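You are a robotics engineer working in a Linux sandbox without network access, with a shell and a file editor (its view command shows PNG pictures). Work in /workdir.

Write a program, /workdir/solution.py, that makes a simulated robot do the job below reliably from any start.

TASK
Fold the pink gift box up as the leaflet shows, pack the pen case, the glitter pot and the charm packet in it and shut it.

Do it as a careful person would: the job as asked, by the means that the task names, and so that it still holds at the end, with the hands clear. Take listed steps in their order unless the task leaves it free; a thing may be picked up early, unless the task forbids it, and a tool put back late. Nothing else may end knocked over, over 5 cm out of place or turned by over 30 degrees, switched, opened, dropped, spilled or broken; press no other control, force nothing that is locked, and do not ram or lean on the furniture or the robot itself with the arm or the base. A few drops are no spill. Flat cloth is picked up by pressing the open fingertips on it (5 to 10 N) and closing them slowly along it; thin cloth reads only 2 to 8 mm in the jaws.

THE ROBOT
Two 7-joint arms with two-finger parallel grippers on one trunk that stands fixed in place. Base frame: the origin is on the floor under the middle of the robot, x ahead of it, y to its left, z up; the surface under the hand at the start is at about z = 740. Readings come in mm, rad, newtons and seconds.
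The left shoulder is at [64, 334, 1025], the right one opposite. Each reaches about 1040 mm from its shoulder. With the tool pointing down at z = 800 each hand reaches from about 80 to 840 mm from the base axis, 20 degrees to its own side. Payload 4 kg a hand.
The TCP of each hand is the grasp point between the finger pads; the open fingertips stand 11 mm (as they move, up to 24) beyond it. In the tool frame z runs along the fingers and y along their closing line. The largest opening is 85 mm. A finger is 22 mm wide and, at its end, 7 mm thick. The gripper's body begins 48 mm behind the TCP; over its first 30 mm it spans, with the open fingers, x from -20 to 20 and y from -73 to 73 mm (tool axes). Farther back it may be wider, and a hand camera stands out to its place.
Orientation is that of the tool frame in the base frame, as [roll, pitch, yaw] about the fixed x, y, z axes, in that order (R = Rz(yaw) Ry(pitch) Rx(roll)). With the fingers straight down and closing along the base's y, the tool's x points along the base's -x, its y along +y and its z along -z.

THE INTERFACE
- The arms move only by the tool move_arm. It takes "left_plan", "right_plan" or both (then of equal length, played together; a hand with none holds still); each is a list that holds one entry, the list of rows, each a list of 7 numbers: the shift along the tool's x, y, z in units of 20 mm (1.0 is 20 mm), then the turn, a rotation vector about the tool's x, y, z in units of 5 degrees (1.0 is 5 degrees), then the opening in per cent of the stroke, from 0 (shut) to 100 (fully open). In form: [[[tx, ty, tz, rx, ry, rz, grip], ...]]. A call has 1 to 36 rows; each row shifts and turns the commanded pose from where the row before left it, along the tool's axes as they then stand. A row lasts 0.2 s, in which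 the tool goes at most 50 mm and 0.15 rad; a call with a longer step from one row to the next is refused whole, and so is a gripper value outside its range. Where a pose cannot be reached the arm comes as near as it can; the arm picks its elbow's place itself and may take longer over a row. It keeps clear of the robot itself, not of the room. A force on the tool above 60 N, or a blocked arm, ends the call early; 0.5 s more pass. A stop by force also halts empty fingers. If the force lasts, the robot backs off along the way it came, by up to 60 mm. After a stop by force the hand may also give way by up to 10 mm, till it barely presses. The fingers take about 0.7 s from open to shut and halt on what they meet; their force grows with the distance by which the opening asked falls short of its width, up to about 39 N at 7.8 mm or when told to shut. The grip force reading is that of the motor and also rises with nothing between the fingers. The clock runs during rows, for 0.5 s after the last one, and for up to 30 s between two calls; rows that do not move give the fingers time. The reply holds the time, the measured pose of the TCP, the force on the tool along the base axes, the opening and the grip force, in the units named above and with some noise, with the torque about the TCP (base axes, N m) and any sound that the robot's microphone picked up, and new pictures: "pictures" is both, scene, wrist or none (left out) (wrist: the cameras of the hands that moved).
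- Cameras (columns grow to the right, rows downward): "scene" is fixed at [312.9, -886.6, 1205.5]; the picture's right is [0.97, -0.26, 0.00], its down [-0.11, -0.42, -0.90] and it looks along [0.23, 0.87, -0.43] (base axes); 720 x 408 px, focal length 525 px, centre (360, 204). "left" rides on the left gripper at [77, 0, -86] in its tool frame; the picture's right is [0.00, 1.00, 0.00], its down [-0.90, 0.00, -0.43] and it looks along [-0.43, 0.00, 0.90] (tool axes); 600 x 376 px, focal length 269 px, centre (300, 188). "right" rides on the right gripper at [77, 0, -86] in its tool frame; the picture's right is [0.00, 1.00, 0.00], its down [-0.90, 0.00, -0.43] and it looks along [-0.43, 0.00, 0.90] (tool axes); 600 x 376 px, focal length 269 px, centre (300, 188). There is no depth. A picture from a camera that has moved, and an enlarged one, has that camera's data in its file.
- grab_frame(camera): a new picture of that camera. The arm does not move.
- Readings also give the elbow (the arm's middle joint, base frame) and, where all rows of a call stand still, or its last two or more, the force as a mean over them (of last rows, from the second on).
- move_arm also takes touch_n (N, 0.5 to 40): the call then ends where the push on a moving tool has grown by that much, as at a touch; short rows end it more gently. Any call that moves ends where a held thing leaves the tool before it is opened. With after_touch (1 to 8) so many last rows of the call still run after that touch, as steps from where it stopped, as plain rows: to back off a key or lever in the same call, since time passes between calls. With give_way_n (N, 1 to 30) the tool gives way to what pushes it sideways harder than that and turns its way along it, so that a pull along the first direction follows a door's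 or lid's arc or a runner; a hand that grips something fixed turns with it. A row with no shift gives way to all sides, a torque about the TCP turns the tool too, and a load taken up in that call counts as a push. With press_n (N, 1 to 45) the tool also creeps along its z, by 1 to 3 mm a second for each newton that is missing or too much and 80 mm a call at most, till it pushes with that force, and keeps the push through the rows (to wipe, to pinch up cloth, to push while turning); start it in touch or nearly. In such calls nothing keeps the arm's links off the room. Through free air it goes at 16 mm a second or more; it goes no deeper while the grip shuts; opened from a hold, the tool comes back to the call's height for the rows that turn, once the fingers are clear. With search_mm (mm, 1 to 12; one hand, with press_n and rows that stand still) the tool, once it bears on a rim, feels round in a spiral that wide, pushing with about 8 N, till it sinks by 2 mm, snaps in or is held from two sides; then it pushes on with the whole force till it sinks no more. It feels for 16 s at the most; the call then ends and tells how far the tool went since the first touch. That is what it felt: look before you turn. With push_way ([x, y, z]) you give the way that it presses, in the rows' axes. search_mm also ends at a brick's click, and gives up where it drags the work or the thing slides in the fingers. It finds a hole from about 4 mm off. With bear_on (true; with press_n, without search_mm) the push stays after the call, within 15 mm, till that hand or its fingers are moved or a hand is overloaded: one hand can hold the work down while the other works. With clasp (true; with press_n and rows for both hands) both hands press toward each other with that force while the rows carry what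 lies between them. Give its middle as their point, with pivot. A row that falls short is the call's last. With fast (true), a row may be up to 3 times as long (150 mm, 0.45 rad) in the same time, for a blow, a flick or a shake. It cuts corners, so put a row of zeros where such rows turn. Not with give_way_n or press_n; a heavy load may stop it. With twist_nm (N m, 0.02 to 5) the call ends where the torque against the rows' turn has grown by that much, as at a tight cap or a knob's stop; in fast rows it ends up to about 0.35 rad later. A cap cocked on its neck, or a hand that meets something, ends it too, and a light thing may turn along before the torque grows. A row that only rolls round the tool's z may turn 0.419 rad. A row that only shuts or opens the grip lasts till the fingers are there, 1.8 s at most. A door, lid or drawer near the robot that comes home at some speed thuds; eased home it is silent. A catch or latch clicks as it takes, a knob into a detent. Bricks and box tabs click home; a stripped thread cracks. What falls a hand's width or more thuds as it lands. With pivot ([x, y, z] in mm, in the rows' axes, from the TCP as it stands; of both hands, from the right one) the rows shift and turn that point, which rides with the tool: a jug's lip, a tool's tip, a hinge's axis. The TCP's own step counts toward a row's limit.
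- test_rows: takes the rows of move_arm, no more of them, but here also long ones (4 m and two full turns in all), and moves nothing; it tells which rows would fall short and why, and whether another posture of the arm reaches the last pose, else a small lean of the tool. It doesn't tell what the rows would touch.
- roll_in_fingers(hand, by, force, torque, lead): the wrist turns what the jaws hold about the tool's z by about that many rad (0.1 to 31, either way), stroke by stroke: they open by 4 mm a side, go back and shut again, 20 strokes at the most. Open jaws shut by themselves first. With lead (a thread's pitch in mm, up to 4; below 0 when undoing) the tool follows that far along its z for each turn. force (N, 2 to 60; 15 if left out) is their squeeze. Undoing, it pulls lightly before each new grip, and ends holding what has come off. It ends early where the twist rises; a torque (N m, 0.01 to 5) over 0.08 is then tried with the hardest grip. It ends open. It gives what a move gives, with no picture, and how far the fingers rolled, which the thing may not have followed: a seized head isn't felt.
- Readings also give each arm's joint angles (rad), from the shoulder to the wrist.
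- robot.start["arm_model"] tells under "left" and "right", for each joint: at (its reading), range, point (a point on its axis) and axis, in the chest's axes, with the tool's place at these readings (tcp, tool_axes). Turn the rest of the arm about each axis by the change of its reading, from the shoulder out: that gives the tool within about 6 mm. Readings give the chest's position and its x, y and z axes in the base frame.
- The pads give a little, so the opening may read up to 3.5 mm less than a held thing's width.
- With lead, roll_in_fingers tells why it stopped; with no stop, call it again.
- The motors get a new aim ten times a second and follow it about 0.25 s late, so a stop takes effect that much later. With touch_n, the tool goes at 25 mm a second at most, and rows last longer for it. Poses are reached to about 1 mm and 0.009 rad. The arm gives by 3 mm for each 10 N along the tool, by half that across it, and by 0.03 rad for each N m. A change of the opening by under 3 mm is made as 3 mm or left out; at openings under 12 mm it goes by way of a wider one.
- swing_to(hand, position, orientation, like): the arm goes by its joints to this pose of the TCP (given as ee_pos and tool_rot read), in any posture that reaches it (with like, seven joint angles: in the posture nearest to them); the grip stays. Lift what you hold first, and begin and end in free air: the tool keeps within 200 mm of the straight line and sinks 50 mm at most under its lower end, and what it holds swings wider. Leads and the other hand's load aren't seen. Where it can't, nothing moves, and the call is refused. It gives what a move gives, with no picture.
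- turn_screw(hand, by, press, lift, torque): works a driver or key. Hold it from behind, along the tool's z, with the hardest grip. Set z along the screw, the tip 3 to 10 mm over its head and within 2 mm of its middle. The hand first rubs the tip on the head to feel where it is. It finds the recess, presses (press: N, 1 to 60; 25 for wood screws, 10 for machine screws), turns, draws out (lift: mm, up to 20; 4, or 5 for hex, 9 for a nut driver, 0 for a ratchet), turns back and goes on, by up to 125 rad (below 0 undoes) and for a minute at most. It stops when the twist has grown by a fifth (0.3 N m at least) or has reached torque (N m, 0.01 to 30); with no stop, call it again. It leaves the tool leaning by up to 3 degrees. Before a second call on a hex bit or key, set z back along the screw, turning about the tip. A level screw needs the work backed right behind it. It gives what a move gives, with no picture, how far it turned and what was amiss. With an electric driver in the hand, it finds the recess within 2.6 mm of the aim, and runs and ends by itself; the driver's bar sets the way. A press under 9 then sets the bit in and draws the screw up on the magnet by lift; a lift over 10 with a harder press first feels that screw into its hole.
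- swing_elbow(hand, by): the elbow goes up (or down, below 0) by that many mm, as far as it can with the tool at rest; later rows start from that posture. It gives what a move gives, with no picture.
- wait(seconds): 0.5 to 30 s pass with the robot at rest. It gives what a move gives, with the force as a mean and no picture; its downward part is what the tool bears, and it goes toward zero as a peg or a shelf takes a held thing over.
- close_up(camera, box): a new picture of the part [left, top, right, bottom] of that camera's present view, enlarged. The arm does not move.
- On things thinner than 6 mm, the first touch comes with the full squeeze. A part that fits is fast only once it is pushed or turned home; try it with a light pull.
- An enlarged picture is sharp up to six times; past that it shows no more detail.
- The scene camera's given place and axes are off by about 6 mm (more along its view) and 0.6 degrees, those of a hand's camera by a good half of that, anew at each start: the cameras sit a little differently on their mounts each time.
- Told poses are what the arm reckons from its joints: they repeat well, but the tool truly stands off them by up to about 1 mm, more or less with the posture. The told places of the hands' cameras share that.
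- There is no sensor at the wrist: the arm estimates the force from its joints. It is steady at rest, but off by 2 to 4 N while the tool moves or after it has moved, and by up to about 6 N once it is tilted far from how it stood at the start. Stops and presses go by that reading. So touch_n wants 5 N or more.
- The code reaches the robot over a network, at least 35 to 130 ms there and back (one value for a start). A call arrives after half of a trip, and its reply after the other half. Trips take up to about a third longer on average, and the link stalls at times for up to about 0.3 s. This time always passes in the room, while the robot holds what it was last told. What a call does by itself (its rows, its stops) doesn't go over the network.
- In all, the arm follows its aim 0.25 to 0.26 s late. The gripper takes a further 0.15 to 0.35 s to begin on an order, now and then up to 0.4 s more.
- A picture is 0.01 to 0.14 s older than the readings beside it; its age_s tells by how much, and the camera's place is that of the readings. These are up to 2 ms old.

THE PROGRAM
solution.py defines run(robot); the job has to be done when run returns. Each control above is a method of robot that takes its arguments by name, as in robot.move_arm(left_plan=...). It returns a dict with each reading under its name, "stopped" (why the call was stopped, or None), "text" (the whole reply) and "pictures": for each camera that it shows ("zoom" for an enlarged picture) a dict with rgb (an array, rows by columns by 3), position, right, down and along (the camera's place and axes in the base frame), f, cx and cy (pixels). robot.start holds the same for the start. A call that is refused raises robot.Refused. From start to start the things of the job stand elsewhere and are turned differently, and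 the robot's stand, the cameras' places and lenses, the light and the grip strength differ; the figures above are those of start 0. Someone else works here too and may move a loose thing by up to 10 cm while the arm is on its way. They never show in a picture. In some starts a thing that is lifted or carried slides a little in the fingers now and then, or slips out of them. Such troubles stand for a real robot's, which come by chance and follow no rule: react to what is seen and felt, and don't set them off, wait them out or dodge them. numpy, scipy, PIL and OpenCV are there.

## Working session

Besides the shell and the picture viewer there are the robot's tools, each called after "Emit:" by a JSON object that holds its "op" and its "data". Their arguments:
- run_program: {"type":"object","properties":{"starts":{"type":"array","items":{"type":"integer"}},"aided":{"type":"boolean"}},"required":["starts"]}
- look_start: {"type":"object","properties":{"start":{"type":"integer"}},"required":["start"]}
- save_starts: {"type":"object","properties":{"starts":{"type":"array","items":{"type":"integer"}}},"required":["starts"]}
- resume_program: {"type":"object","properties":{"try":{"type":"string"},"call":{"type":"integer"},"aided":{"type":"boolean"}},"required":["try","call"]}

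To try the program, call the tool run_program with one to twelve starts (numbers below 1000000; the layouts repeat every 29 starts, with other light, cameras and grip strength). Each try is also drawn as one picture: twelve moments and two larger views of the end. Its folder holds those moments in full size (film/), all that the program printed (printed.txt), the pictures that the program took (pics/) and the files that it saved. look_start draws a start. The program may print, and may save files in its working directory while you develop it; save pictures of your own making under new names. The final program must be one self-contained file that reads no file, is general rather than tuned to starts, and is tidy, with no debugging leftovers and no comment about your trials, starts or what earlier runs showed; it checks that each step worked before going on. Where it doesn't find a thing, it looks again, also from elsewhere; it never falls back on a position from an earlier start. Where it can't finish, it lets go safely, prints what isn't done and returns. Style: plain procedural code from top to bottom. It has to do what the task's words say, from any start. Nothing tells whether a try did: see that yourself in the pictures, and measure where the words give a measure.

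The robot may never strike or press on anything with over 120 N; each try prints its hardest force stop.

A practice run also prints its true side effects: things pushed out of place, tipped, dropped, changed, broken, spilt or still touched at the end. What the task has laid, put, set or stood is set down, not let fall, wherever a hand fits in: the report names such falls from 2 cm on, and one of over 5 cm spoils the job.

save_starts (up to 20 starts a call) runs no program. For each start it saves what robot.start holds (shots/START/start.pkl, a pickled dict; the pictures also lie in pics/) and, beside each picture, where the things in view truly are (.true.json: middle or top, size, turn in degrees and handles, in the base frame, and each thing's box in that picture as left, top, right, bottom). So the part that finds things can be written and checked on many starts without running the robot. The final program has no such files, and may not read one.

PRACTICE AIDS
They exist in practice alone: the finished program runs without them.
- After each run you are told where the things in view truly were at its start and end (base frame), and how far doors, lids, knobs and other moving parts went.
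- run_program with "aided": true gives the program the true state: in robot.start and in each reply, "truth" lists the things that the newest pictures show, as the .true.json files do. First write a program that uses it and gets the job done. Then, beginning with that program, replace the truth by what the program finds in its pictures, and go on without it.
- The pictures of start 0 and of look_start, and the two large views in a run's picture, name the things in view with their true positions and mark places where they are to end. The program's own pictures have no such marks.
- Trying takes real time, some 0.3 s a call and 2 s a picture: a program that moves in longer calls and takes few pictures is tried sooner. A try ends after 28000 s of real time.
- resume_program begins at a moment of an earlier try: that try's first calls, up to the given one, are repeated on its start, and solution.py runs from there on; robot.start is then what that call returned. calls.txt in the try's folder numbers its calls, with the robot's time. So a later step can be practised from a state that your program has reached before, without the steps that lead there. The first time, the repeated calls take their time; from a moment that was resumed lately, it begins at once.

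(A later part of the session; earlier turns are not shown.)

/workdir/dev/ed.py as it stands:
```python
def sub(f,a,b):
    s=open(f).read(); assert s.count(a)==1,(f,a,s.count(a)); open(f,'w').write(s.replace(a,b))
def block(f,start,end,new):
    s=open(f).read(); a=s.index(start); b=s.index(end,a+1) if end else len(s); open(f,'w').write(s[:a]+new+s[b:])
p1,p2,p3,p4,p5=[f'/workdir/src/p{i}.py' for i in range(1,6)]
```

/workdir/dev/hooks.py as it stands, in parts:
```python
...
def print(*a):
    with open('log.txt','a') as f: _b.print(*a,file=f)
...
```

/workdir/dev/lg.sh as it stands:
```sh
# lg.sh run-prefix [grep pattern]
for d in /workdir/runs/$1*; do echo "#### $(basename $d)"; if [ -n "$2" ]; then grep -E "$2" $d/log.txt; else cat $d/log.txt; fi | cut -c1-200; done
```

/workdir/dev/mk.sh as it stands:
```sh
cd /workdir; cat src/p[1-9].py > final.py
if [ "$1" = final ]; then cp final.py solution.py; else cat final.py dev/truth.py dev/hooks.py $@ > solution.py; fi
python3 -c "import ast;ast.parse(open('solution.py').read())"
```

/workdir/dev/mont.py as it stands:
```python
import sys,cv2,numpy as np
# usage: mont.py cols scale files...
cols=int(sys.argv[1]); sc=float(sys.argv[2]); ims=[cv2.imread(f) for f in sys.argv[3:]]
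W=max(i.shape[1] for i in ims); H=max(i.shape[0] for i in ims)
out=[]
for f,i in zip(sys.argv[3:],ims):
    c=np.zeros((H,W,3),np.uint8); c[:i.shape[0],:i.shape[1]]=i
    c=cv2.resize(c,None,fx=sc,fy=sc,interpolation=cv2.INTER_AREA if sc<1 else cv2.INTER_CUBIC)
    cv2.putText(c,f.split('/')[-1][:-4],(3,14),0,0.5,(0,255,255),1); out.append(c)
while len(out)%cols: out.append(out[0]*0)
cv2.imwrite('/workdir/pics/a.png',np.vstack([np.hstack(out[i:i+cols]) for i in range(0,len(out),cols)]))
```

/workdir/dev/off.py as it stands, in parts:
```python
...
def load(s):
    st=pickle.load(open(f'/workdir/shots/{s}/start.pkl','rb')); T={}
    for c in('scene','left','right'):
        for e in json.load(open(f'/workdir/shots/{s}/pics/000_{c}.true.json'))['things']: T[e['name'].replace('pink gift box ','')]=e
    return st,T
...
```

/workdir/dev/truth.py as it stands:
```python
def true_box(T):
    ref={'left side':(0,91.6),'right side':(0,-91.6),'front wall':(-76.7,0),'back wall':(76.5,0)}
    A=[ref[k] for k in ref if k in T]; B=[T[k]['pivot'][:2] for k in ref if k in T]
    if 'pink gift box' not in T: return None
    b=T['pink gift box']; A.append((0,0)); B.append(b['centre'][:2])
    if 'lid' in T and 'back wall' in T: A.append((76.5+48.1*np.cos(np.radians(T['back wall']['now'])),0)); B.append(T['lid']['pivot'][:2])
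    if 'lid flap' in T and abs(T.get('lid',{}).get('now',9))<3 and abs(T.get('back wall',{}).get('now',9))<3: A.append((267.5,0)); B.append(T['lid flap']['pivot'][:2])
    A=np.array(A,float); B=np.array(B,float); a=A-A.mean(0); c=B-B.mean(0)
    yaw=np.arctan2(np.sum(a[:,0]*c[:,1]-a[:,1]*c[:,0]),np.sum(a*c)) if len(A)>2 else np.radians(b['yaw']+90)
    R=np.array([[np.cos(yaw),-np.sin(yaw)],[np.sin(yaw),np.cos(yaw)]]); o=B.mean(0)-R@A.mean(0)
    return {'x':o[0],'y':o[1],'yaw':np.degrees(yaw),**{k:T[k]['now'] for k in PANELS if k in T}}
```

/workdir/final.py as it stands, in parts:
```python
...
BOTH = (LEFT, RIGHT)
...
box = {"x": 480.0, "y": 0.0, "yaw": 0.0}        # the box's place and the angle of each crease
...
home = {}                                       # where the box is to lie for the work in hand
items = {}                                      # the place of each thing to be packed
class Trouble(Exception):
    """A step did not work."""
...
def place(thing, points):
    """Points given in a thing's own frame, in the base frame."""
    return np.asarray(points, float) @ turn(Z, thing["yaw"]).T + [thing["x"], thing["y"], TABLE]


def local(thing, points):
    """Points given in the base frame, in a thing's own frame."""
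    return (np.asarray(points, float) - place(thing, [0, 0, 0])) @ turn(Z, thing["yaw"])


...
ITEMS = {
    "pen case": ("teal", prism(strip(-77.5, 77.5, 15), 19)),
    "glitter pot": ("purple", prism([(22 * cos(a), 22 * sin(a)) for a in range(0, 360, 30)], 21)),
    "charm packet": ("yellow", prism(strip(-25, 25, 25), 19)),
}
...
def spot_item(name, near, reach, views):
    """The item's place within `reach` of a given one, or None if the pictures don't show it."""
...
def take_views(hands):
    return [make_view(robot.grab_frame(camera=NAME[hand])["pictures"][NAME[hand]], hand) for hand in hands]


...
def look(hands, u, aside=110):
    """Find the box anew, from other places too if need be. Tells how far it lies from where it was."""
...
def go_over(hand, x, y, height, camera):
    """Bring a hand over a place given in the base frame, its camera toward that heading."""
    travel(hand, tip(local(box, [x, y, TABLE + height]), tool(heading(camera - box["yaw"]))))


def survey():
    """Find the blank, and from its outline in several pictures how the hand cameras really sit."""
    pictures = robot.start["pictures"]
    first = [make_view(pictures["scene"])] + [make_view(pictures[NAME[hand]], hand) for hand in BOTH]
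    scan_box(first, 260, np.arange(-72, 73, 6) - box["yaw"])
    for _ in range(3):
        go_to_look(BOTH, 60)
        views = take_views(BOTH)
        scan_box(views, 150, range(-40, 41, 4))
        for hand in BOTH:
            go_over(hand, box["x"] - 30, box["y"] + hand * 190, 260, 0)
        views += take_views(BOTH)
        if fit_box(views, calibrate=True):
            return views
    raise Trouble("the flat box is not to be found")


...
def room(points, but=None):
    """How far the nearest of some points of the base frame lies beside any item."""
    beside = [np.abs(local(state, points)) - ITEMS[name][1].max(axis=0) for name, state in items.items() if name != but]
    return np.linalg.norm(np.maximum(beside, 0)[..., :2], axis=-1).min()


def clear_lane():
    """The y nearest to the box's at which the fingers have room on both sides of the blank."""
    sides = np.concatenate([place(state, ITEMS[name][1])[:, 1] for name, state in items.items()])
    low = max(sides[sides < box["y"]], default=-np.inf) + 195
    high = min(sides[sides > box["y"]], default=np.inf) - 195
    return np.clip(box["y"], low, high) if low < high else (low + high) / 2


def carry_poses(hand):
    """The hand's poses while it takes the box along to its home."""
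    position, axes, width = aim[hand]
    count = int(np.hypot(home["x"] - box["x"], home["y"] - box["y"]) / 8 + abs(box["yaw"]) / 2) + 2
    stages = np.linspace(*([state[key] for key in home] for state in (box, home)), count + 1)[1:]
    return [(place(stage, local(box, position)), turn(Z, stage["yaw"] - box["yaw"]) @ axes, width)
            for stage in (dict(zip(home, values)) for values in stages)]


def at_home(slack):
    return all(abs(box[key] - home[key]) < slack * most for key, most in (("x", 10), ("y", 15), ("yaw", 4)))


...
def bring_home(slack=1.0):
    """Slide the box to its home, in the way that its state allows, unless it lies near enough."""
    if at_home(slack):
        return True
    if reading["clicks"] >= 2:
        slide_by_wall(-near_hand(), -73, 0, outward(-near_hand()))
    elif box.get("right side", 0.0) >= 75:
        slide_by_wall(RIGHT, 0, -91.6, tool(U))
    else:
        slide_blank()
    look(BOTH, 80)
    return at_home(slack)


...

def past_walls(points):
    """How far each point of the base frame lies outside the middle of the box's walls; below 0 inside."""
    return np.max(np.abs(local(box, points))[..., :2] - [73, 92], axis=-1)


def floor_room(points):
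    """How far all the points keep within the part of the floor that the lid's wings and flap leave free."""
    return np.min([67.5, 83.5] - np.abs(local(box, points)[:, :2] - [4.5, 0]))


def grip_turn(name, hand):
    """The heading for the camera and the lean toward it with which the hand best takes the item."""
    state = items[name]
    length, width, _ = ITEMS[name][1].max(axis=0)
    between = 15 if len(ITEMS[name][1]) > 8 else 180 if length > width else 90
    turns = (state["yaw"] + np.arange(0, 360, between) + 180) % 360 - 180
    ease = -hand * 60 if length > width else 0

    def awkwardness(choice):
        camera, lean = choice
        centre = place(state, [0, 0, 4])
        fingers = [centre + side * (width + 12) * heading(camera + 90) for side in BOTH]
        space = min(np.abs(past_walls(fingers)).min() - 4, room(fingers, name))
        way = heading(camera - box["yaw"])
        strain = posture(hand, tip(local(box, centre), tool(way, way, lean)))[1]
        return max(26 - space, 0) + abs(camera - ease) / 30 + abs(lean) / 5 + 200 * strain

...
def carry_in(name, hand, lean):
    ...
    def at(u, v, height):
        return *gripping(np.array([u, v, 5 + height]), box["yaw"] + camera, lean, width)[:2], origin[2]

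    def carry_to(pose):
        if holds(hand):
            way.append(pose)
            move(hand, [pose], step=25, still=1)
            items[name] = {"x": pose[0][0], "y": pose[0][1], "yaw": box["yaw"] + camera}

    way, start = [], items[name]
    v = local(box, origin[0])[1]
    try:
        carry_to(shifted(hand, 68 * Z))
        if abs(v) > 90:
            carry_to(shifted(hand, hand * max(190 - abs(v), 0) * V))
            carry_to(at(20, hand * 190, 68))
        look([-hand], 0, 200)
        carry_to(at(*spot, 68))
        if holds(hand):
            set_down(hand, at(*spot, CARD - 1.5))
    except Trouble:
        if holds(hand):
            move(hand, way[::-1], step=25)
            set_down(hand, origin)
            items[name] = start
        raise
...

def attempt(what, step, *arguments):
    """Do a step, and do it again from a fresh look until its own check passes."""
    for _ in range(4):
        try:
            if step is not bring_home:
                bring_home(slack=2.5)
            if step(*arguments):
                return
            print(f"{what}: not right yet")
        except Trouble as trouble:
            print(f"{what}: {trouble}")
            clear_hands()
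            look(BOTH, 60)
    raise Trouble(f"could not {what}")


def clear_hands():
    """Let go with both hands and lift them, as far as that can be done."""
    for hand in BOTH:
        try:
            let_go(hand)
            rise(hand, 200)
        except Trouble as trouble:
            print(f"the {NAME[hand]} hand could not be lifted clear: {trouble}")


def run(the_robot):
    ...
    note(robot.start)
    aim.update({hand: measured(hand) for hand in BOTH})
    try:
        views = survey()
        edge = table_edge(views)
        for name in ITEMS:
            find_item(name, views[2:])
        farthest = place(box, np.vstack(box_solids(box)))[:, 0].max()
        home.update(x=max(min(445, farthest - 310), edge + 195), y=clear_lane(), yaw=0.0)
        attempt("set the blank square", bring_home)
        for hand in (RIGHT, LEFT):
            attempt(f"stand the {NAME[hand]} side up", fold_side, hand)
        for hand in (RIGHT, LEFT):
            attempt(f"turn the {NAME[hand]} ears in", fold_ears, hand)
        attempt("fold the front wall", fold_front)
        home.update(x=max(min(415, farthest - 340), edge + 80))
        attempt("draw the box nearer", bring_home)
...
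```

```bash
cd /workdir && sed -n '321,326p' runs/055_start11/calls.txt
```

```text
321 764.4 s move_arm
322 775.2 s swing_to
323 775.3 s grab_frame
324 775.4 s grab_frame
325 778.6 s swing_to
326 780.9 s move_arm
```

Emit:
{"op": "resume_program", "data": {"try": "055_start11", "call": 322, "aided": true}}

```text
start 11: the program ran to its end; ended at 1204 s after 243 calls; force stops 0; side effects: order case was dropped, not set down; order pot was dropped, not set down; order charm was dropped, not set down; pen case was let fall 6 cm into its place; glitter pot was let fall 6 cm into its place; charm packet was let fall 5 cm into its place; picture: runs/056_start11/film.png
truly, at the start (base frame, mm): pink gift box middle [394.0, -50.0, 741.0], turned -101.0 degrees; pen case middle [343.0, 191.0, 749.0], turned -143.0 degrees; pink gift box inside top [396.0, -51.0, 743.0], turned -101.0 degrees; glitter pot middle [369.0, -388.0, 750.0], turned -101.0 degrees; charm packet middle [449.0, -416.0, 749.0], turned -107.0 degrees; pink gift box left side middle [416.0, 63.0, 741.0], turned to 0.0 degrees (shut 90.0, open 0.0); pink gift box front wall middle [295.0, -31.0, 741.0], turned to -0.0 degrees (shut 90.0, open 0.0); pink gift box left front ear middle [315.0, 83.0, 741.0], turned to -0.0 degrees (shut 90.0, open 0.0); pink gift box wall top middle [268.0, -26.0, 741.0], turned to -0.0 degrees (shut 90.0, open 0.0); folded purple t-shirt middle [730.0, -579.0, 771.0], turned -89.0 degrees; pink gift box inner wall middle [242.0, -21.0, 741.0], turned to 0.0 degrees (shut 90.0, open 0.0); pink gift box back wall middle [493.0, -69.0, 741.0], turned to -0.0 degrees (shut 90.0, open 0.0); pink gift box left back ear middle [514.0, 44.0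, 741.0], turned to 0.0 degrees (shut 90.0, open 0.0); folded purple t-shirt middle [740.0, -575.0, 750.0], turned -91.0 degrees; pink gift box right side middle [372.0, -164.0, 741.0], turned to 0.0 degrees (shut 90.0, open 0.0); pink gift box right front ear middle [272.0, -144.0, 741.0], turned to -0.0 degrees (shut 90.0, open 0.0)
truly, at the end (base frame, mm): pink gift box middle [376.0, -80.0, 741.0], turned -88.0 degrees; pen case middle [421.0, -78.0, 752.0], turned -178.0 degrees; pink gift box inside top [378.0, -80.0, 743.0], turned -88.0 degrees; glitter pot middle [356.0, -136.0, 753.0], turned -95.0 degrees; charm packet middle [341.0, -16.0, 752.0], turned -178.0 degrees; pink gift box left lid wing middle [529.0, 14.0, 836.0], turned to 90.1 degrees (shut 90.0, open 0.0); pink gift box right lid wing middle [536.0, -159.0, 836.0], turned to 93.6 degrees (shut 90.0, open 0.0); pink gift box lid flap middle [595.0, -71.0, 887.0], turned to 51.9 degrees (shut 90.0, open 0.0); pink gift box lid middle [543.0, -73.0, 820.0], turned to -0.2 degrees (shut 90.0, open 0.0); pink gift box left back ear middle [445.0, -12.0, 766.0], turned to 94.3 degrees (shut 90.0, open 0.0); pink gift box right back ear middle [452.0, -140.0, 765.0], turned to 90.3 degrees (shut 90.0, open 0.0); pink gift box right side middle [380.0, -170.0, 766.0], turned to 91.5 degrees (shut 90.0, open 0.0); pink gift box left side middle [372.0, 12.0, 766.0], turned to 89.7 degrees (shut 90.0, open 0.0); pink gift box wall top middle [303.0, -83.0, 789.0], turned to 92.6 degrees (shut 90.0, open 0.0); pink gift box back wall middle [471.0, -76.0, 757.0], turned to 41.4 degrees (shut 90.0, open 0.0); pink gift box inner wall middle [306.0, -82.0, 766.0], turned to 86.5 degrees (shut 90.0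, open 0.0)
truly, parts that move: pink gift box left side turns from 90 (shut) to 0 (open) degrees: 0 at the start, -0.1 to 160.7 on the way, 89.7 at the end; pink gift box front wall turns from 90 (shut) to 0 (open) degrees: -0 at the start, -0 to 91.3 on the way, 89.4 at the end; pink gift box left front ear turns from 90 (shut) to 0 (open) degrees: -0 at the start, -78.3 to 162 on the way, 89.6 at the end; pink gift box wall top turns from 90 (shut) to 0 (open) degrees: -0 at the start, -0 to 97.6 on the way, 92.6 at the end; pink gift box inner wall turns from 90 (shut) to 0 (open) degrees: 0 at the start, 0 to 110.1 on the way, 86.5 at the end; pink gift box back wall turns from 90 (shut) to 0 (open) degrees: -0 at the start, -0.6 to 72 on the way, 41.4 at the end; pink gift box left back ear turns from 90 (shut) to 0 (open) degrees: 0 at the start, -78.3 to 160.6 on the way, 94.3 at the end; pink gift box right side turns from 90 (shut) to 0 (open) degrees: 0 at the start, -0.1 to 161 on the way, 91.5 at the end
```

```bash
cd /workdir; bash dev/lg.sh 056 | cut -c1-170; ls runs/056_start11/s*.png | xargs python3 dev/mont.py 4 0.8
```

```text
#### 056_start11
== pack the pen case t=775.2 ['pen case']
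  v1 pen case (343,191,-53) err -0.1 -0.2 -0.1 z=749 tilt=0
   gripped pen case 29.2 lean 0
   s1 dropped t=803 -1.0 -1.0 0 {'RLW': 93.7, 'LLW': 90.1, 'LF': 52.0, 'RBE': 90.3, 'LBE': 94.4, 'RS': 91.5, 'LS': 91.2, 'BW': 42.2, 'WT': 92.8, 'RFE': 89.7, 'LFE': 89.6,
   DROPPED pen case 20 185 -> (array([ 20., 185.,   9.]), -180.0, 0)
  v2 t=805 n=2 ok (373,-74,-0.1) err [1.6 1.2 0.2] FW=91/89 WT=0/93 IW=97/86 BW=42/42 LF=58/52 LS=96/91 LFE=93/90 LBE=100/94 LLW=94/90 RS=96/92 RFE=100/90 RBE=96/90 RLW=9
  v3 pen case (392,110,-89) err -0.1 0.3 0.6 z=749 tilt=0
pack the pen case: not right yet
  v4 pen case (392,110,-89) err -0.2 0.1 0.6 z=749 tilt=0
   gripped pen case 29.2 lean 0
  v5 t=825 n=1 ok (373,-76,-0.1) err [1.1 0.  0.2]
  v6 t=838 n=2 ok (371,-75,0.4) err [-0.8  0.4  0.7]
  v7 pen case (416,-76,-90) err -0.4 0.5 0.2 z=752 tilt=0
== pack the pen case t=837.9 ['pen case']
  v8 pen case (416,-77,-90) err 0.5 -0.8 -0.0 z=752 tilt=0
   gripped pen case 29.6 lean 0
   s2 dropped t=875 0.0 0.0 0 {} F [-1. -1.  0.] [2. 1. 0.] w 10.4/0
   DROPPED pen case 35 11 -> (array([35., 11., 12.]), 179.0, 0)
  v9 t=877 n=2 ok (372,-75,-0.2) err [0.5 0.4 0.1] LS=94/91
  v10 pen case (406,-62,89) err 0.5 2.3 -0.2 z=752 tilt=0
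pack the pen case: not right yet
  v11 pen case (406,-63,89) err -0.4 0.6 0.1 z=752 tilt=0
   gripped pen case 29.2 lean 0
  v12 t=911 n=1 ok (373,-75,0.0) err [ 1.6 -0.   0.3] IW=100/86
  v13 t=922 n=2 ok (371,-74,0.2) err [-0.5  0.6  0.5] IW=97/86
  v14 pen case (416,-74,-90) err -0.2 0.8 0.3 z=752 tilt=0
== pack the glitter pot t=922.4 ['glitter pot']
  v15 glitter pot (371,-388,0) err 1.7 0.2 11.0 z=750 tilt=0
   gripped glitter pot 43.2 lean 0
   s3 dropped t=960 -0.0 -1.0 0 {} F [-1.  1. -2.] [-0.  1.  1.] w 10.0/0
   DROPPED glitter pot -20 -55 -> (array([-21., -56.,  13.]), -97.0, 0)
  v16 t=962 n=2 ok (372,-75,0.3) err [ 1.  -0.3  0.6] IW=91/86
  v17 glitter pot (349,-129,0) err -0.9 0.9 7.2 z=753 tilt=0
== pack the charm packet t=961.5 ['charm packet']
  v18 charm packet (450,-415,-17) err 0.7 0.8 0.0 z=749 tilt=0
   gripped charm packet 49.2 lean 0
   s4 dropped t=986 -1.0 -0.0 0 {} F [-2.  1. -0.] [-0.  3.  1.] w 10.4/0
   DROPPED charm packet 5 -125 -> (array([   4., -125.,    9.]), -92.0, 0)
  v19 t=988 n=2 ok (373,-74,0.1) err [1.3 0.4 0.4] FW=93/89 IW=95/86
  v20 charm packet (378,-199,-2) err 0.7 0.5 0.2 z=749 tilt=0
pack the charm packet: not right yet
  v21 charm packet (378,-199,-2) err 0.7 0.9 -0.1 z=749 tilt=0
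   gripped charm packet 49.2 lean 0
  v22 t=1012 n=1 ok (372,-74,0.4) err [0.6 0.5 0.7]
  v23 t=1024 n=2 ok (372,-74,-0.0) err [0.9 0.6 0.3] LLW=92/90
  v24 charm packet (348,-59,1) err -1.5 0.1 0.7 z=752 tilt=0
== pack the charm packet t=1024.4 ['charm packet']
  v25 charm packet (348,-60,1) err -1.3 -0.8 1.0 z=752 tilt=0
   gripped charm packet 49.2 lean 0
   s5 dropped t=1053 -1.0 -1.0 0 {} F [ 0. -3.  1.] [-0.  1. -1.] w 9.2/0
   DROPPED charm packet -36 62 -> (array([-31.,  64.,  12.]), 179.0, 0)
  v26 t=1055 n=2 ok (371,-75,-0.1) err [-0.  -0.   0.2] LLW=95/90 RBE=99/90
  v27 charm packet (340,-11,-0) err -1.4 -0.8 0.9 z=752 tilt=0
pack the charm packet: not right yet
  v28 charm packet (340,-10,0) err -1.1 -0.3 1.3 z=752 tilt=0
   gripped charm packet 52.0 lean 0
  v29 t=1072 n=1 BAD (371,-75,-0.1) err [-0.7  2.2 -0.1]
  v30 t=1072 n=1 BAD (381,-25,3.9) err [ 9.3 52.2  3.9]
  v31 t=1076 n=1 BAD (371,-75,-0.1) err [-0.5  2.1 -0.2]
  v32 t=1076 n=1 BAD (591,35,31.9) err [219.5 112.1  31.8]
  v33 t=1080 n=1 BAD (371,-75,-0.1) err [-0.8  2.1 -0.3]
  v34 t=1080 n=1 BAD (441,25,-0.1) err [ 69.2 102.1  -0.3]
pack the charm packet: the box is not to be made out
   s6 trouble t=1090 2.0 -2.0 0 {} F [-0. -1. -3.] [-1.  3. -1.] w 61.6/0
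  v35 t=1101 n=2 ok (373,-76,0.5) err [0.7 0.6 0.1]
  v36 charm packet (340,-12,1) err -0.9 -0.3 1.2 z=752 tilt=0
   gripped charm packet 52.0 lean 0
  v37 t=1121 n=1 BAD (373,-76,0.5) err [-0.8  2.5 -0.6]
  v38 t=1121 n=1 BAD (523,84,4.5) err [149.2 162.5   3.4]
  v39 t=1126 n=1 BAD (373,-76,0.5) err [-1.   2.4 -0.8]
  v40 t=1126 n=1 BAD (603,44,32.5) err [229.  122.4  31.2]
  v41 t=1131 n=1 BAD (373,-76,0.5) err [-1.   2.2 -0.8]
  v42 t=1131 n=1 BAD (443,24,0.5) err [ 69.  102.2  -0.8]
pack the charm packet: the box is not to be made out
   s7 trouble t=1141 2.0 -2.0 1 {} F [-3. -2. -2.] [ 0.  2. -1.] w 61.6/0
  v43 t=1152 n=2 ok (375,-78,1.4) err [0.8 0.6 0. ]
  v44 charm packet (340,-14,2) err -0.7 -0.3 1.3 z=752 tilt=0
   gripped charm packet 52.0 lean 0
  v45 t=1173 n=1 BAD (375,-78,1.4) err [-0.2  2.  -0.6]
  v46 t=1173 n=1 BAD (405,-28,5.4) err [29.8 52.   3.4]
  v47 t=1177 n=1 BAD (375,-78,1.4) err [-0.2  2.2 -0.7]
  v48 t=1177 n=1 BAD (565,32,25.4) err [189.8 112.2  23.3]
  v49 t=1181 n=1 BAD (375,-78,1.4) err [-0.4  1.9 -0.9]
  v50 t=1181 n=1 BAD (445,22,1.4) err [ 69.6 101.9  -0.9]
pack the charm packet: the box is not to be made out
   s8 trouble t=1191 1.0 -2.0 1 {} F [-2. -1. -1.] [-1.  2. -1.] w 61.6/0
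  v51 t=1202 n=2 ok (377,-79,2.4) err [0.6 0.6 0. ]
FAILED could not pack the charm packet
   s9 end t=1202 -1.0 -1.0 0 {} F [-2. -1. -1.] [-1.  1. -1.] w
```

```bash
cd /workdir && python3 - <<'EOF'
import pickle,glob,numpy as np,re
for d in sorted(glob.glob('runs/05[45]_*')):
    last={}; out=[]; log=open(d+'/log.txt').read().split('\n')
    def step(n):
        s=''
        for l in log:
            if l.startswith('=='): s=l[3:45]
            if l.startswith(f'  v{n} '): return s
    for f in sorted(glob.glob(d+'/v*.pkl')):
        D=pickle.load(open(f,'rb')); n=int(f[-7:-4])
        for k in('pen case','glitter pot','charm packet'):
            if k in D['T']:
                c=np.array(D['T'][k]['centre'])
                if k in last and np.linalg.norm(c-last[k])>4 and not (c[2]>751): out.append(f"{k} v{n} [{step(n)}] {(c-last[k])[:2]} yaw {D['T'][k]['yaw']}")
                last[k]=c
    print(d[5:],out)
EOF
```

```text
054_start0 []
054_start1 []
054_start10 []
054_start11 []
054_start12 ["glitter pot v32 [pack the glitter pot t=751.7 ['glitter pot] [-43.  55.] yaw -90.0"]
054_start13 []
054_start4 []
054_start6 ["pen case v30 [pack the pen case t=757.8 ['pen case']] [ 57. -32.] yaw -43.0", "pen case v31 [pack the pen case t=757.8 ['pen case']] [15. -8.] yaw -43.0"]
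054_start8 []
054_start9 []
055_start11 []
055_start14 []
055_start2 ["charm packet v40 [pack the charm packet t=869.3 ['charm pack] [44. 27.] yaw -83.0"]
055_start3 ['charm packet v6 [set the blank square t=34.6 []] [-12. -90.] yaw -97.0']
055_start30 []
055_start33 ["pen case v32 [pack the pen case t=780.2 ['pen case']] [-63.   8.] yaw -13.0", "pen case v33 [pack the pen case t=780.2 ['pen case']] [-25.   3.] yaw -14.0"]
055_start38 []
055_start5 []
055_start7 []
055_start8 []
```

```bash
cd /workdir && python3 - <<'EOF'
exec(open('/workdir/dev/ed.py').read())
sub(p4,'''def survey():''','''def side_views():
    for hand in BOTH:
        go_over(hand, box["x"] - 30, box["y"] + hand * 190, 260, 0)
    return take_views(BOTH)


def survey():''')
sub(p4,'''        for hand in BOTH:
            go_over(hand, box["x"] - 30, box["y"] + hand * 190, 260, 0)
        views += take_views(BOTH)
''','''        views += side_views()
''')
block(p4,'def past_walls','def floor_room','')
block(p4,'def clear_lane','def carry_poses','''def past_walls(points):
    """How far each point of the base frame lies outside the middle of the box's walls; below 0 inside."""
    return np.max(np.abs(local(box, points))[..., :2] - [73, 92], axis=-1)


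def clear_lane(y):
    """The y nearest to the given one at which the fingers have room on both sides of the box."""
    corners = np.vstack([place(state, ITEMS[name][1]) for name, state in items.items()])
    sides = corners[past_walls(corners) > 0, 1]
    low = max(sides[sides < box["y"]], default=-np.inf) + 195
    high = min(sides[sides > box["y"]], default=np.inf) - 195
    return np.clip(y, low, high) if low < high else (low + high) / 2


def look_round():
    """Find the box and the things around it anew, and move the box's home out of their way."""
    look(BOTH, 60)
    views = side_views()
    for name, state in items.items():
        items[name] = spot_item(name, state, 150, views) or state
    home["y"] = clear_lane(home["y"])


''')
sub(p4,'''        space = min(np.abs(past_walls(fingers)).min() - 4, room(fingers, name))
''','''        space = min(*np.sign(past_walls(centre)) * past_walls(fingers) - 4, room(fingers, name))
''')
sub(p4,'''            carry_to(at(20, hand * 190, 68))
        look([-hand], 0, 200)
''','''            carry_to(at(20, hand * 190, 68))
            look([-hand], 0, 200)
''')
block(p5,'def attempt','def clear_hands','''def attempt(what, step, *arguments):
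    """Do a step, and do it again from a fresh look until its own check passes."""
    for slack in (2.5, 1, 1, 1, 1):
        try:
            if step is not bring_home:
                bring_home(slack)
            if step(*arguments):
                return
            print(f"{what}: not right yet")
        except Trouble as trouble:
            print(f"{what}: {trouble}")
            clear_hands()
            look_round()
    raise Trouble(f"could not {what}")


''')
sub(p5,'y=clear_lane(),','y=clear_lane(box["y"]),')
EOF
bash dev/mk.sh final; OMP_NUM_THREADS=1 python3 dev/dry.py 9; awk 'length>120{print FILENAME": "FNR": "length}' final.py; python3 -m pyflakes final.py 2>&1 | head
```

```text
9 (450.0, 100.0, 36.0) calls 380 {'fold_front/roll_inner_wall:-1:gap': 14, 'shut_lid:-1:gap': 17, 'shut_lid:1:gap': 16}
python3.13: No module named pyflakes
```

```bash
cd /workdir && python3 - <<'EOF'
exec(open('/workdir/dev/ed.py').read())
sub(p4,'''    look(BOTH, 80)
    return at_home(slack)
''','''    look_round()
    return at_home(slack)
''')
sub(p4,'''    look(BOTH, 60)
    views = side_views()''','''    look(BOTH, 70)
    views = side_views()''')
EOF
bash dev/mk.sh final; OMP_NUM_THREADS=1 python3 dev/dry.py 1 9 2; rm -rf src_057; cp -r src src_057; bash dev/mk.sh
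```

```text
1 (554.0, -119.0, -36.0) calls 384 {'fold_front/roll_inner_wall:1:gap': 14, 'shut_lid:1:gap': 17, 'shut_lid:-1:gap': 16}
9 (450.0, 100.0, 36.0) calls 384 {'fold_front/roll_inner_wall:-1:gap': 14, 'shut_lid:-1:gap': 17, 'shut_lid:1:gap': 16}
2 (547.0, -166.0, 30.0) calls 384 {'bring_home/slide_by_wall~:1:roll': 8, 'bring_home/slide_by_wall:1:roll': 8, 'fold_front/roll_inner_wall:1:gap': 14, 'shut_lid:1:gap': 17, 'shut_lid:-1:gap': 16}
```

Emit:
{"op": "run_program", "data": {"starts": [58,59,60,61,63,64,65,66,68,70,71,72], "aided": true}}

```text
start 58: the program ran to its end; ended at 1057 s after 438 calls; force stops 0; side effects: none; picture: runs/057_start58/film.png
truly, at the start (base frame, mm): pink gift box middle [453.0, -145.0, 741.0], turned -104.0 degrees; pen case middle [521.0, 144.0, 749.0], turned -24.0 degrees; pink gift box inside top [455.0, -146.0, 743.0], turned -104.0 degrees; glitter pot middle [384.0, -390.0, 750.0], turned -68.0 degrees; charm packet middle [493.0, -411.0, 749.0], turned -113.0 degrees; pink gift box left front ear middle [382.0, -8.0, 741.0], turned to -0.0 degrees (shut 90.0, open 0.0); folded purple t-shirt middle [780.0, -580.0, 771.0], turned -89.0 degrees; pink gift box left side middle [482.0, -33.0, 741.0], turned to 0.0 degrees (shut 90.0, open 0.0); pink gift box wall top middle [329.0, -113.0, 741.0], turned to -0.0 degrees (shut 90.0, open 0.0); pink gift box front wall middle [355.0, -120.0, 741.0], turned to -0.0 degrees (shut 90.0, open 0.0); pink gift box inner wall middle [303.0, -107.0, 741.0], turned to 0.0 degrees (shut 90.0, open 0.0); folded purple t-shirt middle [790.0, -576.0, 750.0], turned -91.0 degrees; pink gift box right back ear middle [521.0, -282.0, 741.0], turned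 to 0.0 degrees (shut 90.0, open 0.0); pink gift box right lid wing middle [620.0, -297.0, 741.0], turned to 0.0 degrees (shut 90.0, open 0.0); pink gift box left back ear middle [579.0, -58.0, 741.0], turned to 0.0 degrees (shut 90.0, open 0.0); pink gift box right side middle [424.0, -257.0, 741.0], turned to 0.0 degrees (shut 90.0, open 0.0)
truly, at the end (base frame, mm): pink gift box right lid wing middle [419.0, -232.0, 769.0], turned to 92.8 degrees (shut 90.0, open 0.0); pink gift box left lid wing middle [421.0, -59.0, 769.0], turned to 89.9 degrees (shut 90.0, open 0.0); pink gift box right side middle [414.0, -237.0, 766.0], turned to 91.3 degrees (shut 90.0, open 0.0); pink gift box left side middle [417.0, -55.0, 766.0], turned to 90.7 degrees (shut 90.0, open 0.0); pink gift box lid middle [423.0, -146.0, 787.0], turned to 94.5 degrees (shut 90.0, open 0.0); pink gift box wall top middle [342.0, -145.0, 789.0], turned to 91.7 degrees (shut 90.0, open 0.0); pink gift box lid flap middle [350.0, -145.0, 765.0], turned to 85.2 degrees (shut 90.0, open 0.0); pink gift box inner wall middle [346.0, -145.0, 766.0], turned to 87.5 degrees (shut 90.0, open 0.0); pink gift box back wall middle [493.0, -147.0, 766.0], turned to 87.5 degrees (shut 90.0, open 0.0); pink gift box front wall middle [339.0, -145.0, 766.0], turned to 89.4 degrees (shut 90.0, open 0.0)
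truly, parts that move: pink gift box left front ear turns from 90 (shut) to 0 (open) degrees: -0 at the start, -77.3 to 159.2 on the way, 89.6 at the end; pink gift box left side turns from 90 (shut) to 0 (open) degrees: 0 at the start, -0.2 to 160.4 on the way, 90.7 at the end; pink gift box wall top turns from 90 (shut) to 0 (open) degrees: -0 at the start, -0 to 94 on the way, 91.7 at the end; pink gift box front wall turns from 90 (shut) to 0 (open) degrees: -0 at the start, -0 to 90.7 on the way, 89.4 at the end; pink gift box inner wall turns from 90 (shut) to 0 (open) degrees: 0 at the start, -0.1 to 108.9 on the way, 87.5 at the end; pink gift box right back ear turns from 90 (shut) to 0 (open) degrees: 0 at the start, -78.9 to 160.7 on the way, 89.5 at the end; pink gift box right lid wing turns from 90 (shut) to 0 (open) degrees: 0 at the start, 0 to 155.9 on the way, 92.8 at the end; pink gift box left back ear turns from 90 (shut) to 0 (open) degrees: 0 at the start, -77.2 to 158.1 on the way, 89.6 at the end

start 59: the program ran to its end; ended at 1084 s after 439 calls; force stops 0; side effects: none; picture: runs/057_start59/film.png
truly, at the start (base frame, mm): pink gift box middle [554.0, -119.0, 741.0], turned -126.0 degrees; pen case middle [566.0, 242.0, 749.0], turned 111.0 degrees; pink gift box inside top [556.0, -120.0, 743.0], turned -126.0 degrees; glitter pot middle [425.0, -336.0, 750.0], turned -88.0 degrees; charm packet middle [525.0, -341.0, 749.0], turned -82.0 degrees; pink gift box inner wall middle [429.0, -28.0, 741.0], turned to 0.0 degrees (shut 90.0, open 0.0); pink gift box left front ear middle [539.0, 35.0, 741.0], turned to -0.0 degrees (shut 90.0, open 0.0); pink gift box wall top middle [450.0, -44.0, 741.0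], turned to -0.0 degrees (shut 90.0, open 0.0); pink gift box front wall middle [473.0, -60.0, 741.0], turned to -0.0 degrees (shut 90.0, open 0.0); pink gift box right back ear middle [568.0, -271.0, 741.0], turned to 0.0 degrees (shut 90.0, open 0.0); pink gift box left side middle [622.0, -25.0, 741.0], turned to 0.0 degrees (shut 90.0, open 0.0); pink gift box right lid wing middle [655.0, -321.0, 741.0], turned to 0.0 degrees (shut 90.0, open 0.0); pink gift box right side middle [487.0, -213.0, 741.0], turned to 0.0 degrees (shut 90.0, open 0.0); pink gift box right front ear middle [404.0, -153.0, 741.0], turned to -0.0 degrees (shut 90.0, open 0.0); pink gift box back wall middle [636.0, -178.0, 741.0], turned to -0.0 degrees (shut 90.0, open 0.0); pink gift box lid middle [714.0, -234.0, 741.0], turned to 0.0 degrees (shut 90.0, open 0.0)
truly, at the end (base frame, mm): pink gift box left lid wing middle [419.0, -28.0, 769.0], turned to 90.1 degrees (shut 90.0, open 0.0); pink gift box right lid wing middle [417.0, -201.0, 769.0], turned to 93.6 degrees (shut 90.0, open 0.0); pink gift box left side middle [414.0, -24.0, 766.0], turned to 91.0 degrees (shut 90.0, open 0.0); pink gift box right side middle [413.0, -206.0, 766.0], turned to 91.4 degrees (shut 90.0, open 0.0); pink gift box lid middle [420.0, -115.0, 787.0], turned to 94.3 degrees (shut 90.0, open 0.0); pink gift box wall top middle [340.0, -114.0, 789.0], turned to 91.5 degrees (shut 90.0, open 0.0); pink gift box lid flap middle [348.0, -114.0, 765.0], turned to 85.4 degrees (shut 90.0, open 0.0); pink gift box inner wall middle [344.0, -114.0, 766.0], turned to 87.7 degrees (shut 90.0, open 0.0); pink gift box front wall middle [337.0, -114.0, 766.0], turned to 89.4 degrees (shut 90.0, open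 0.0); pink gift box back wall middle [491.0, -116.0, 766.0], turned to 87.5 degrees (shut 90.0, open 0.0)
truly, parts that move: pink gift box inner wall turns from 90 (shut) to 0 (open) degrees: 0 at the start, 0 to 108.9 on the way, 87.7 at the end; pink gift box left front ear turns from 90 (shut) to 0 (open) degrees: -0 at the start, -76.9 to 159.2 on the way, 89.6 at the end; pink gift box wall top turns from 90 (shut) to 0 (open) degrees: -0 at the start, -0 to 98 on the way, 91.5 at the end; pink gift box front wall turns from 90 (shut) to 0 (open) degrees: -0 at the start, -0 to 91.1 on the way, 89.4 at the end; pink gift box right back ear turns from 90 (shut) to 0 (open) degrees: 0 at the start, -78.3 to 158 on the way, 90.5 at the end; pink gift box left side turns from 90 (shut) to 0 (open) degrees: 0 at the start, -0.2 to 160.3 on the way, 91 at the end; pink gift box right lid wing turns from 90 (shut) to 0 (open) degrees: 0 at the start, 0 to 157.2 on the way, 93.6 at the end; pink gift box right side turns from 90 (shut) to 0 (open) degrees: 0 at the start, -0.2 to 160.7 on the way, 91.4 at the end

start 60: the program ran to its end; ended at 1046 s after 441 calls; force stops 0; side effects: none; picture: runs/057_start60/film.png
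truly, at the start (base frame, mm): pink gift box middle [547.0, -167.0, 741.0], turned -60.0 degrees; pen case middle [506.0, 144.0, 749.0], turned -78.0 degrees; pink gift box inside top [548.0, -166.0, 743.0], turned -60.0 degrees; glitter pot middle [423.0, -399.0, 750.0], turned -92.0 degrees; charm packet middle [538.0, -404.0, 749.0], turned -88.0 degrees; pink gift box left front ear middle [400.0, -118.0, 741.0], turned to -0.0 degrees (shut 90.0, open 0.0); pink gift box left side middle [489.0, -66.0, 741.0], turned to 0.0 degrees (shut 90.0, open 0.0); pink gift box left back ear middle [576.0, -16.0, 741.0], turned to 0.0 degrees (shut 90.0, open 0.0); pink gift box right front ear middle [516.0, -318.0, 741.0], turned to -0.0 degrees (shut 90.0, open 0.0); pink gift box front wall middle [459.0, -217.0, 741.0], turned to -0.0 degrees (shut 90.0, open 0.0); pink gift box wall top middle [436.0, -231.0, 741.0], turned to -0.0 degrees (shut 90.0, open 0.0); pink gift box inner wall middle [412.0, -244.0, 741.0], turned to 0.0 degrees (shut 90.0, open 0.0); pink gift box right side middle [605.0, -267.0, 741.0], turned to 0.0 degrees (shut 90.0, open 0.0); folded purple t-shirt middle [830.0, -580.0, 771.0], turned -89.0 degrees; pink gift box back wall middle [634.0, -116.0, 741.0], turned to -0.0 degrees (shut 90.0, open 0.0); folded purple t-shirt middle [840.0, -576.0, 750.0], turned -91.0 degrees
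truly, at the end (base frame, mm): pink gift box left lid wing middle [419.0, -77.0, 768.0], turned to 90.0 degrees (shut 90.0, open 0.0); pink gift box right lid wing middle [417.0, -249.0, 769.0], turned to 93.9 degrees (shut 90.0, open 0.0); pink gift box left side middle [414.0, -73.0, 766.0], turned to 91.4 degrees (shut 90.0, open 0.0); pink gift box right side middle [412.0, -254.0, 766.0], turned to 91.4 degrees (shut 90.0, open 0.0); pink gift box lid middle [420.0, -164.0, 787.0], turned to 94.6 degrees (shut 90.0, open 0.0); pink gift box wall top middle [340.0, -163.0, 789.0], turned to 91.2 degrees (shut 90.0, open 0.0); pink gift box inner wall middle [344.0, -163.0, 766.0], turned to 87.9 degrees (shut 90.0, open 0.0); pink gift box front wall middle [336.0, -163.0, 766.0], turned to 89.4 degrees (shut 90.0, open 0.0); pink gift box back wall middle [491.0, -164.0, 766.0], turned to 87.5 degrees (shut 90.0, open 0.0)
truly, parts that move: pink gift box left front ear turns from 90 (shut) to 0 (open) degrees: -0 at the start, -76 to 161.2 on the way, 89.6 at the end; pink gift box left side turns from 90 (shut) to 0 (open) degrees: 0 at the start, -0.1 to 160 on the way, 91.4 at the end; pink gift box left back ear turns from 90 (shut) to 0 (open) degrees: 0 at the start, -75.9 to 159.1 on the way, 89.8 at the end; pink gift box right front ear turns from 90 (shut) to 0 (open) degrees: -0 at the start, -78.5 to 161.6 on the way, 89.6 at the end; pink gift box front wall turns from 90 (shut) to 0 (open) degrees: -0 at the start, -0 to 91.2 on the way, 89.4 at the end; pink gift box wall top turns from 90 (shut) to 0 (open) degrees: -0 at the start, -0 to 97.8 on the way, 91.2 at the end; pink gift box inner wall turns from 90 (shut) to 0 (open) degrees: 0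 at the start, 0 to 110.3 on the way, 87.9 at the end; pink gift box right side turns from 90 (shut) to 0 (open) degrees: 0 at the start, -0.2 to 160.8 on the way, 91.4 at the end

start 61: the program ran to its end; ended at 1012 s after 434 calls; force stops 0; side effects: none; picture: runs/057_start61/film.png
truly, at the start (base frame, mm): pink gift box middle [399.0, -90.0, 741.0], turned -84.0 degrees; pen case middle [470.0, 241.0, 749.0], turned 104.0 degrees; pink gift box inside top [401.0, -90.0, 743.0], turned -84.0 degrees; glitter pot middle [359.0, -302.0, 750.0], turned -95.0 degrees; charm packet middle [428.0, -294.0, 749.0], turned -98.0 degrees; pink gift box left side middle [387.0, 25.0, 741.0], turned to 0.0 degrees (shut 90.0, open 0.0); pink gift box left front ear middle [285.0, 14.0, 741.0], turned to -0.0 degrees (shut 90.0, open 0.0); pink gift box left back ear middle [486.0, 36.0, 741.0], turned to 0.0 degrees (shut 90.0, open 0.0); pink gift box front wall middle [299.0, -101.0, 741.0], turned to -0.0 degrees (shut 90.0, open 0.0); pink gift box back wall middle [500.0, -79.0, 741.0], turned to -0.0 degrees (shut 90.0, open 0.0); pink gift box wall top middle [272.0, -104.0, 741.0], turned to -0.0 degrees (shut 90.0, open 0.0); pink gift box inner wall middle [245.0, -107.0, 741.0], turned to 0.0 degrees (shut 90.0, open 0.0); pink gift box right side middle [412.0, -205.0, 741.0], turned to 0.0 degrees (shut 90.0, open 0.0); pink gift box left lid wing middle [586.0, 36.0, 741.0], turned to 0.0 degrees (shut 90.0, open 0.0); pink gift box right back ear middle [512.0, -194.0, 741.0], turned to 0.0 degrees (shut 90.0, open 0.0); pink gift box lid middle [594.0, -69.0, 741.0], turned to 0.0 degrees (shut 90.0, open 0.0)
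truly, at the end (base frame, mm): pink gift box left lid wing middle [379.0, 17.0, 769.0], turned to 90.4 degrees (shut 90.0, open 0.0); pink gift box right lid wing middle [379.0, -155.0, 769.0], turned to 94.4 degrees (shut 90.0, open 0.0); pink gift box right side middle [375.0, -161.0, 766.0], turned to 91.4 degrees (shut 90.0, open 0.0); pink gift box left side middle [374.0, 21.0, 766.0], turned to 91.4 degrees (shut 90.0, open 0.0); pink gift box lid middle [381.0, -70.0, 787.0], turned to 94.5 degrees (shut 90.0, open 0.0); pink gift box wall top middle [301.0, -70.0, 789.0], turned to 92.3 degrees (shut 90.0, open 0.0); pink gift box lid flap middle [309.0, -70.0, 765.0], turned to 85.2 degrees (shut 90.0, open 0.0); pink gift box inner wall middle [305.0, -70.0, 766.0], turned to 86.8 degrees (shut 90.0, open 0.0); pink gift box back wall middle [452.0, -70.0, 766.0], turned to 87.5 degrees (shut 90.0, open 0.0); pink gift box front wall middle [298.0, -70.0, 766.0], turned to 89.4 degrees (shut 90.0, open 0.0)
truly, parts that move: pink gift box left side turns from 90 (shut) to 0 (open) degrees: 0 at the start, -0.1 to 160.8 on the way, 91.4 at the end; pink gift box left front ear turns from 90 (shut) to 0 (open) degrees: -0 at the start, -78.6 to 159.8 on the way, 89.6 at the end; pink gift box left back ear turns from 90 (shut) to 0 (open) degrees: 0 at the start, -78.6 to 157.5 on the way, 90.1 at the end; pink gift box front wall turns from 90 (shut) to 0 (open) degrees: -0 at the start, -0 to 91.1 on the way, 89.4 at the end; pink gift box back wall turns from 90 (shut) to 0 (open) degrees: -0 at the start, -0.9 to 90.6 on the way, 87.5 at the end; pink gift box wall top turns from 90 (shut) to 0 (open) degrees: -0 at the start, -0 to 97.9 on the way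, 92.3 at the end; pink gift box inner wall turns from 90 (shut) to 0 (open) degrees: 0 at the start, -0.1 to 108.9 on the way, 86.8 at the end; pink gift box right side turns from 90 (shut) to 0 (open) degrees: 0 at the start, -0.1 to 161.1 on the way, 91.4 at the end

start 63: the program ran to its end; ended at 1127 s after 470 calls; force stops 1, the hardest at 60 N; side effects: none; picture: runs/057_start63/film.png
truly, at the start (base frame, mm): pink gift box middle [438.0, 44.0, 741.0], turned -78.0 degrees; pen case middle [439.0, 346.0, 749.0], turned -63.0 degrees; pink gift box inside top [440.0, 45.0, 743.0], turned -78.0 degrees; glitter pot middle [320.0, -188.0, 750.0], turned -91.0 degrees; charm packet middle [454.0, -182.0, 749.0], turned -114.0 degrees; pink gift box left back ear middle [512.0, 178.0, 741.0], turned to 0.0 degrees (shut 90.0, open 0.0); pink gift box left lid wing middle [611.0, 189.0, 741.0], turned to 0.0 degrees (shut 90.0, open 0.0); pink gift box left side middle [414.0, 157.0, 741.0], turned to 0.0 degrees (shut 90.0, open 0.0); pink gift box back wall middle [537.0, 65.0, 741.0], turned to -0.0 degrees (shut 90.0, open 0.0); pink gift box right side middle [463.0, -69.0, 741.0], turned to 0.0 degrees (shut 90.0, open 0.0); pink gift box lid middle [630.0, 85.0, 741.0], turned to 0.0 degrees (shut 90.0, open 0.0); pink gift box right front ear middle [362.0, -90.0, 741.0], turned to -0.0 degrees (shut 90.0, open 0.0); pink gift box right back ear middle [561.0, -48.0, 741.0], turned to 0.0 degrees (shut 90.0, open 0.0); pink gift box lid flap middle [719.0, 105.0, 741.0], turned to 0.0 degrees (shut 90.0, open 0.0); pink gift box left front ear middle [314.0, 136.0, 741.0], turned to -0.0 degrees (shut 90.0, open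 0.0); folded purple t-shirt middle [730.0, -379.0, 771.0], turned -89.0 degrees
truly, at the end (base frame, mm): pink gift box left lid wing middle [418.0, 136.0, 769.0], turned to 94.2 degrees (shut 90.0, open 0.0); pink gift box right lid wing middle [417.0, -37.0, 769.0], turned to 89.5 degrees (shut 90.0, open 0.0); pink gift box left side middle [413.0, 142.0, 766.0], turned to 90.4 degrees (shut 90.0, open 0.0); pink gift box right side middle [413.0, -41.0, 766.0], turned to 89.7 degrees (shut 90.0, open 0.0); pink gift box lid middle [420.0, 50.0, 787.0], turned to 94.2 degrees (shut 90.0, open 0.0); pink gift box wall top middle [339.0, 50.0, 789.0], turned to 92.0 degrees (shut 90.0, open 0.0); pink gift box lid flap middle [348.0, 50.0, 765.0], turned to 85.4 degrees (shut 90.0, open 0.0); pink gift box inner wall middle [343.0, 50.0, 766.0], turned to 87.1 degrees (shut 90.0, open 0.0); pink gift box back wall middle [491.0, 50.0, 766.0], turned to 87.5 degrees (shut 90.0, open 0.0); pink gift box front wall middle [336.0, 50.0, 766.0], turned to 89.4 degrees (shut 90.0, open 0.0)
truly, parts that move: pink gift box left back ear turns from 90 (shut) to 0 (open) degrees: 0 at the start, -78.7 to 156.6 on the way, 89.4 at the end; pink gift box left lid wing turns from 90 (shut) to 0 (open) degrees: 0 at the start, 0 to 158 on the way, 94.2 at the end; pink gift box left side turns from 90 (shut) to 0 (open) degrees: 0 at the start, -0.1 to 160.8 on the way, 90.4 at the end; pink gift box back wall turns from 90 (shut) to 0 (open) degrees: -0 at the start, -0.2 to 90.6 on the way, 87.5 at the end; pink gift box right side turns from 90 (shut) to 0 (open) degrees: 0 at the start, -0.1 to 160.5 on the way, 89.7 at the end; pink gift box lid turns from 90 (shut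) to 0 (open) degrees: 0 at the start, -2.5 to 94.2 on the way, 94.2 at the end; pink gift box right front ear turns from 90 (shut) to 0 (open) degrees: -0 at the start, -77.6 to 98.7 on the way, 89.6 at the end; pink gift box right back ear turns from 90 (shut) to 0 (open) degrees: 0 at the start, -77.5 to 161.5 on the way, 89.8 at the end

start 64: the program ran to its end; ended at 1065 s after 443 calls; force stops 0; side effects: none; picture: runs/057_start64/film.png
truly, at the start (base frame, mm): pink gift box middle [594.0, 44.0, 741.0], turned -114.0 degrees; pen case middle [573.0, 338.0, 749.0], turned -44.0 degrees; pink gift box inside top [595.0, 43.0, 743.0], turned -114.0 degrees; glitter pot middle [467.0, -228.0, 750.0], turned -118.0 degrees; charm packet middle [594.0, -262.0, 749.0], turned -88.0 degrees; pink gift box right side middle [547.0, -62.0, 741.0], turned to 0.0 degrees (shut 90.0, open 0.0); pink gift box right back ear middle [639.0, -102.0, 741.0], turned to 0.0 degrees (shut 90.0, open 0.0); pink gift box right front ear middle [453.0, -21.0, 741.0], turned to -0.0 degrees (shut 90.0, open 0.0); pink gift box inner wall middle [451.0, 106.0, 741.0], turned to 0.0 degrees (shut 90.0, open 0.0); pink gift box wall top middle [476.0, 95.0, 741.0], turned to -0.0 degrees (shut 90.0, open 0.0); pink gift box front wall middle [501.0, 84.0, 741.0], turned to -0.0 degrees (shut 90.0, open 0.0); pink gift box left front ear middle [546.0, 191.0, 741.0], turned to -0.0 degrees (shut 90.0, open 0.0); pink gift box right lid wing middle [734.0, -132.0, 741.0], turned to 0.0 degrees (shut 90.0, open 0.0); pink gift box back wall middle [686.0, 4.0, 741.0], turned to -0.0 degrees (shut 90.0, open 0.0); pink gift box left side middle [640.0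, 150.0, 741.0], turned to 0.0 degrees (shut 90.0, open 0.0); pink gift box lid middle [773.0, -35.0, 741.0], turned to 0.0 degrees (shut 90.0, open 0.0)
truly, at the end (base frame, mm): pink gift box right lid wing middle [428.0, -43.0, 769.0], turned to 89.6 degrees (shut 90.0, open 0.0); pink gift box left lid wing middle [426.0, 129.0, 769.0], turned to 94.6 degrees (shut 90.0, open 0.0); pink gift box right side middle [423.0, -47.0, 766.0], turned to 91.4 degrees (shut 90.0, open 0.0); pink gift box left side middle [422.0, 135.0, 766.0], turned to 90.7 degrees (shut 90.0, open 0.0); pink gift box lid middle [430.0, 44.0, 787.0], turned to 94.3 degrees (shut 90.0, open 0.0); pink gift box wall top middle [349.0, 43.0, 789.0], turned to 91.7 degrees (shut 90.0, open 0.0); pink gift box lid flap middle [357.0, 43.0, 765.0], turned to 85.4 degrees (shut 90.0, open 0.0); pink gift box inner wall middle [353.0, 43.0, 766.0], turned to 87.5 degrees (shut 90.0, open 0.0); pink gift box back wall middle [500.0, 44.0, 766.0], turned to 87.5 degrees (shut 90.0, open 0.0); pink gift box front wall middle [346.0, 43.0, 766.0], turned to 89.4 degrees (shut 90.0, open 0.0)
truly, parts that move: pink gift box right side turns from 90 (shut) to 0 (open) degrees: 0 at the start, -0.1 to 160 on the way, 91.4 at the end; pink gift box right back ear turns from 90 (shut) to 0 (open) degrees: 0 at the start, -75.9 to 159.6 on the way, 89.7 at the end; pink gift box right front ear turns from 90 (shut) to 0 (open) degrees: -0 at the start, -75.9 to 159.9 on the way, 89.6 at the end; pink gift box inner wall turns from 90 (shut) to 0 (open) degrees: 0 at the start, -0.1 to 108.7 on the way, 87.5 at the end; pink gift box wall top turns from 90 (shut) to 0 (open) degrees: -0 at the start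, -0 to 94 on the way, 91.7 at the end; pink gift box front wall turns from 90 (shut) to 0 (open) degrees: -0 at the start, -0 to 90.8 on the way, 89.4 at the end; pink gift box left front ear turns from 90 (shut) to 0 (open) degrees: -0 at the start, -78 to 157.1 on the way, 89.6 at the end; pink gift box right lid wing turns from 90 (shut) to 0 (open) degrees: 0 at the start, 0 to 154.9 on the way, 89.6 at the end

start 65: the program ran to its end; ended at 1051 s after 441 calls; force stops 0; side effects: none; picture: runs/057_start65/film.png
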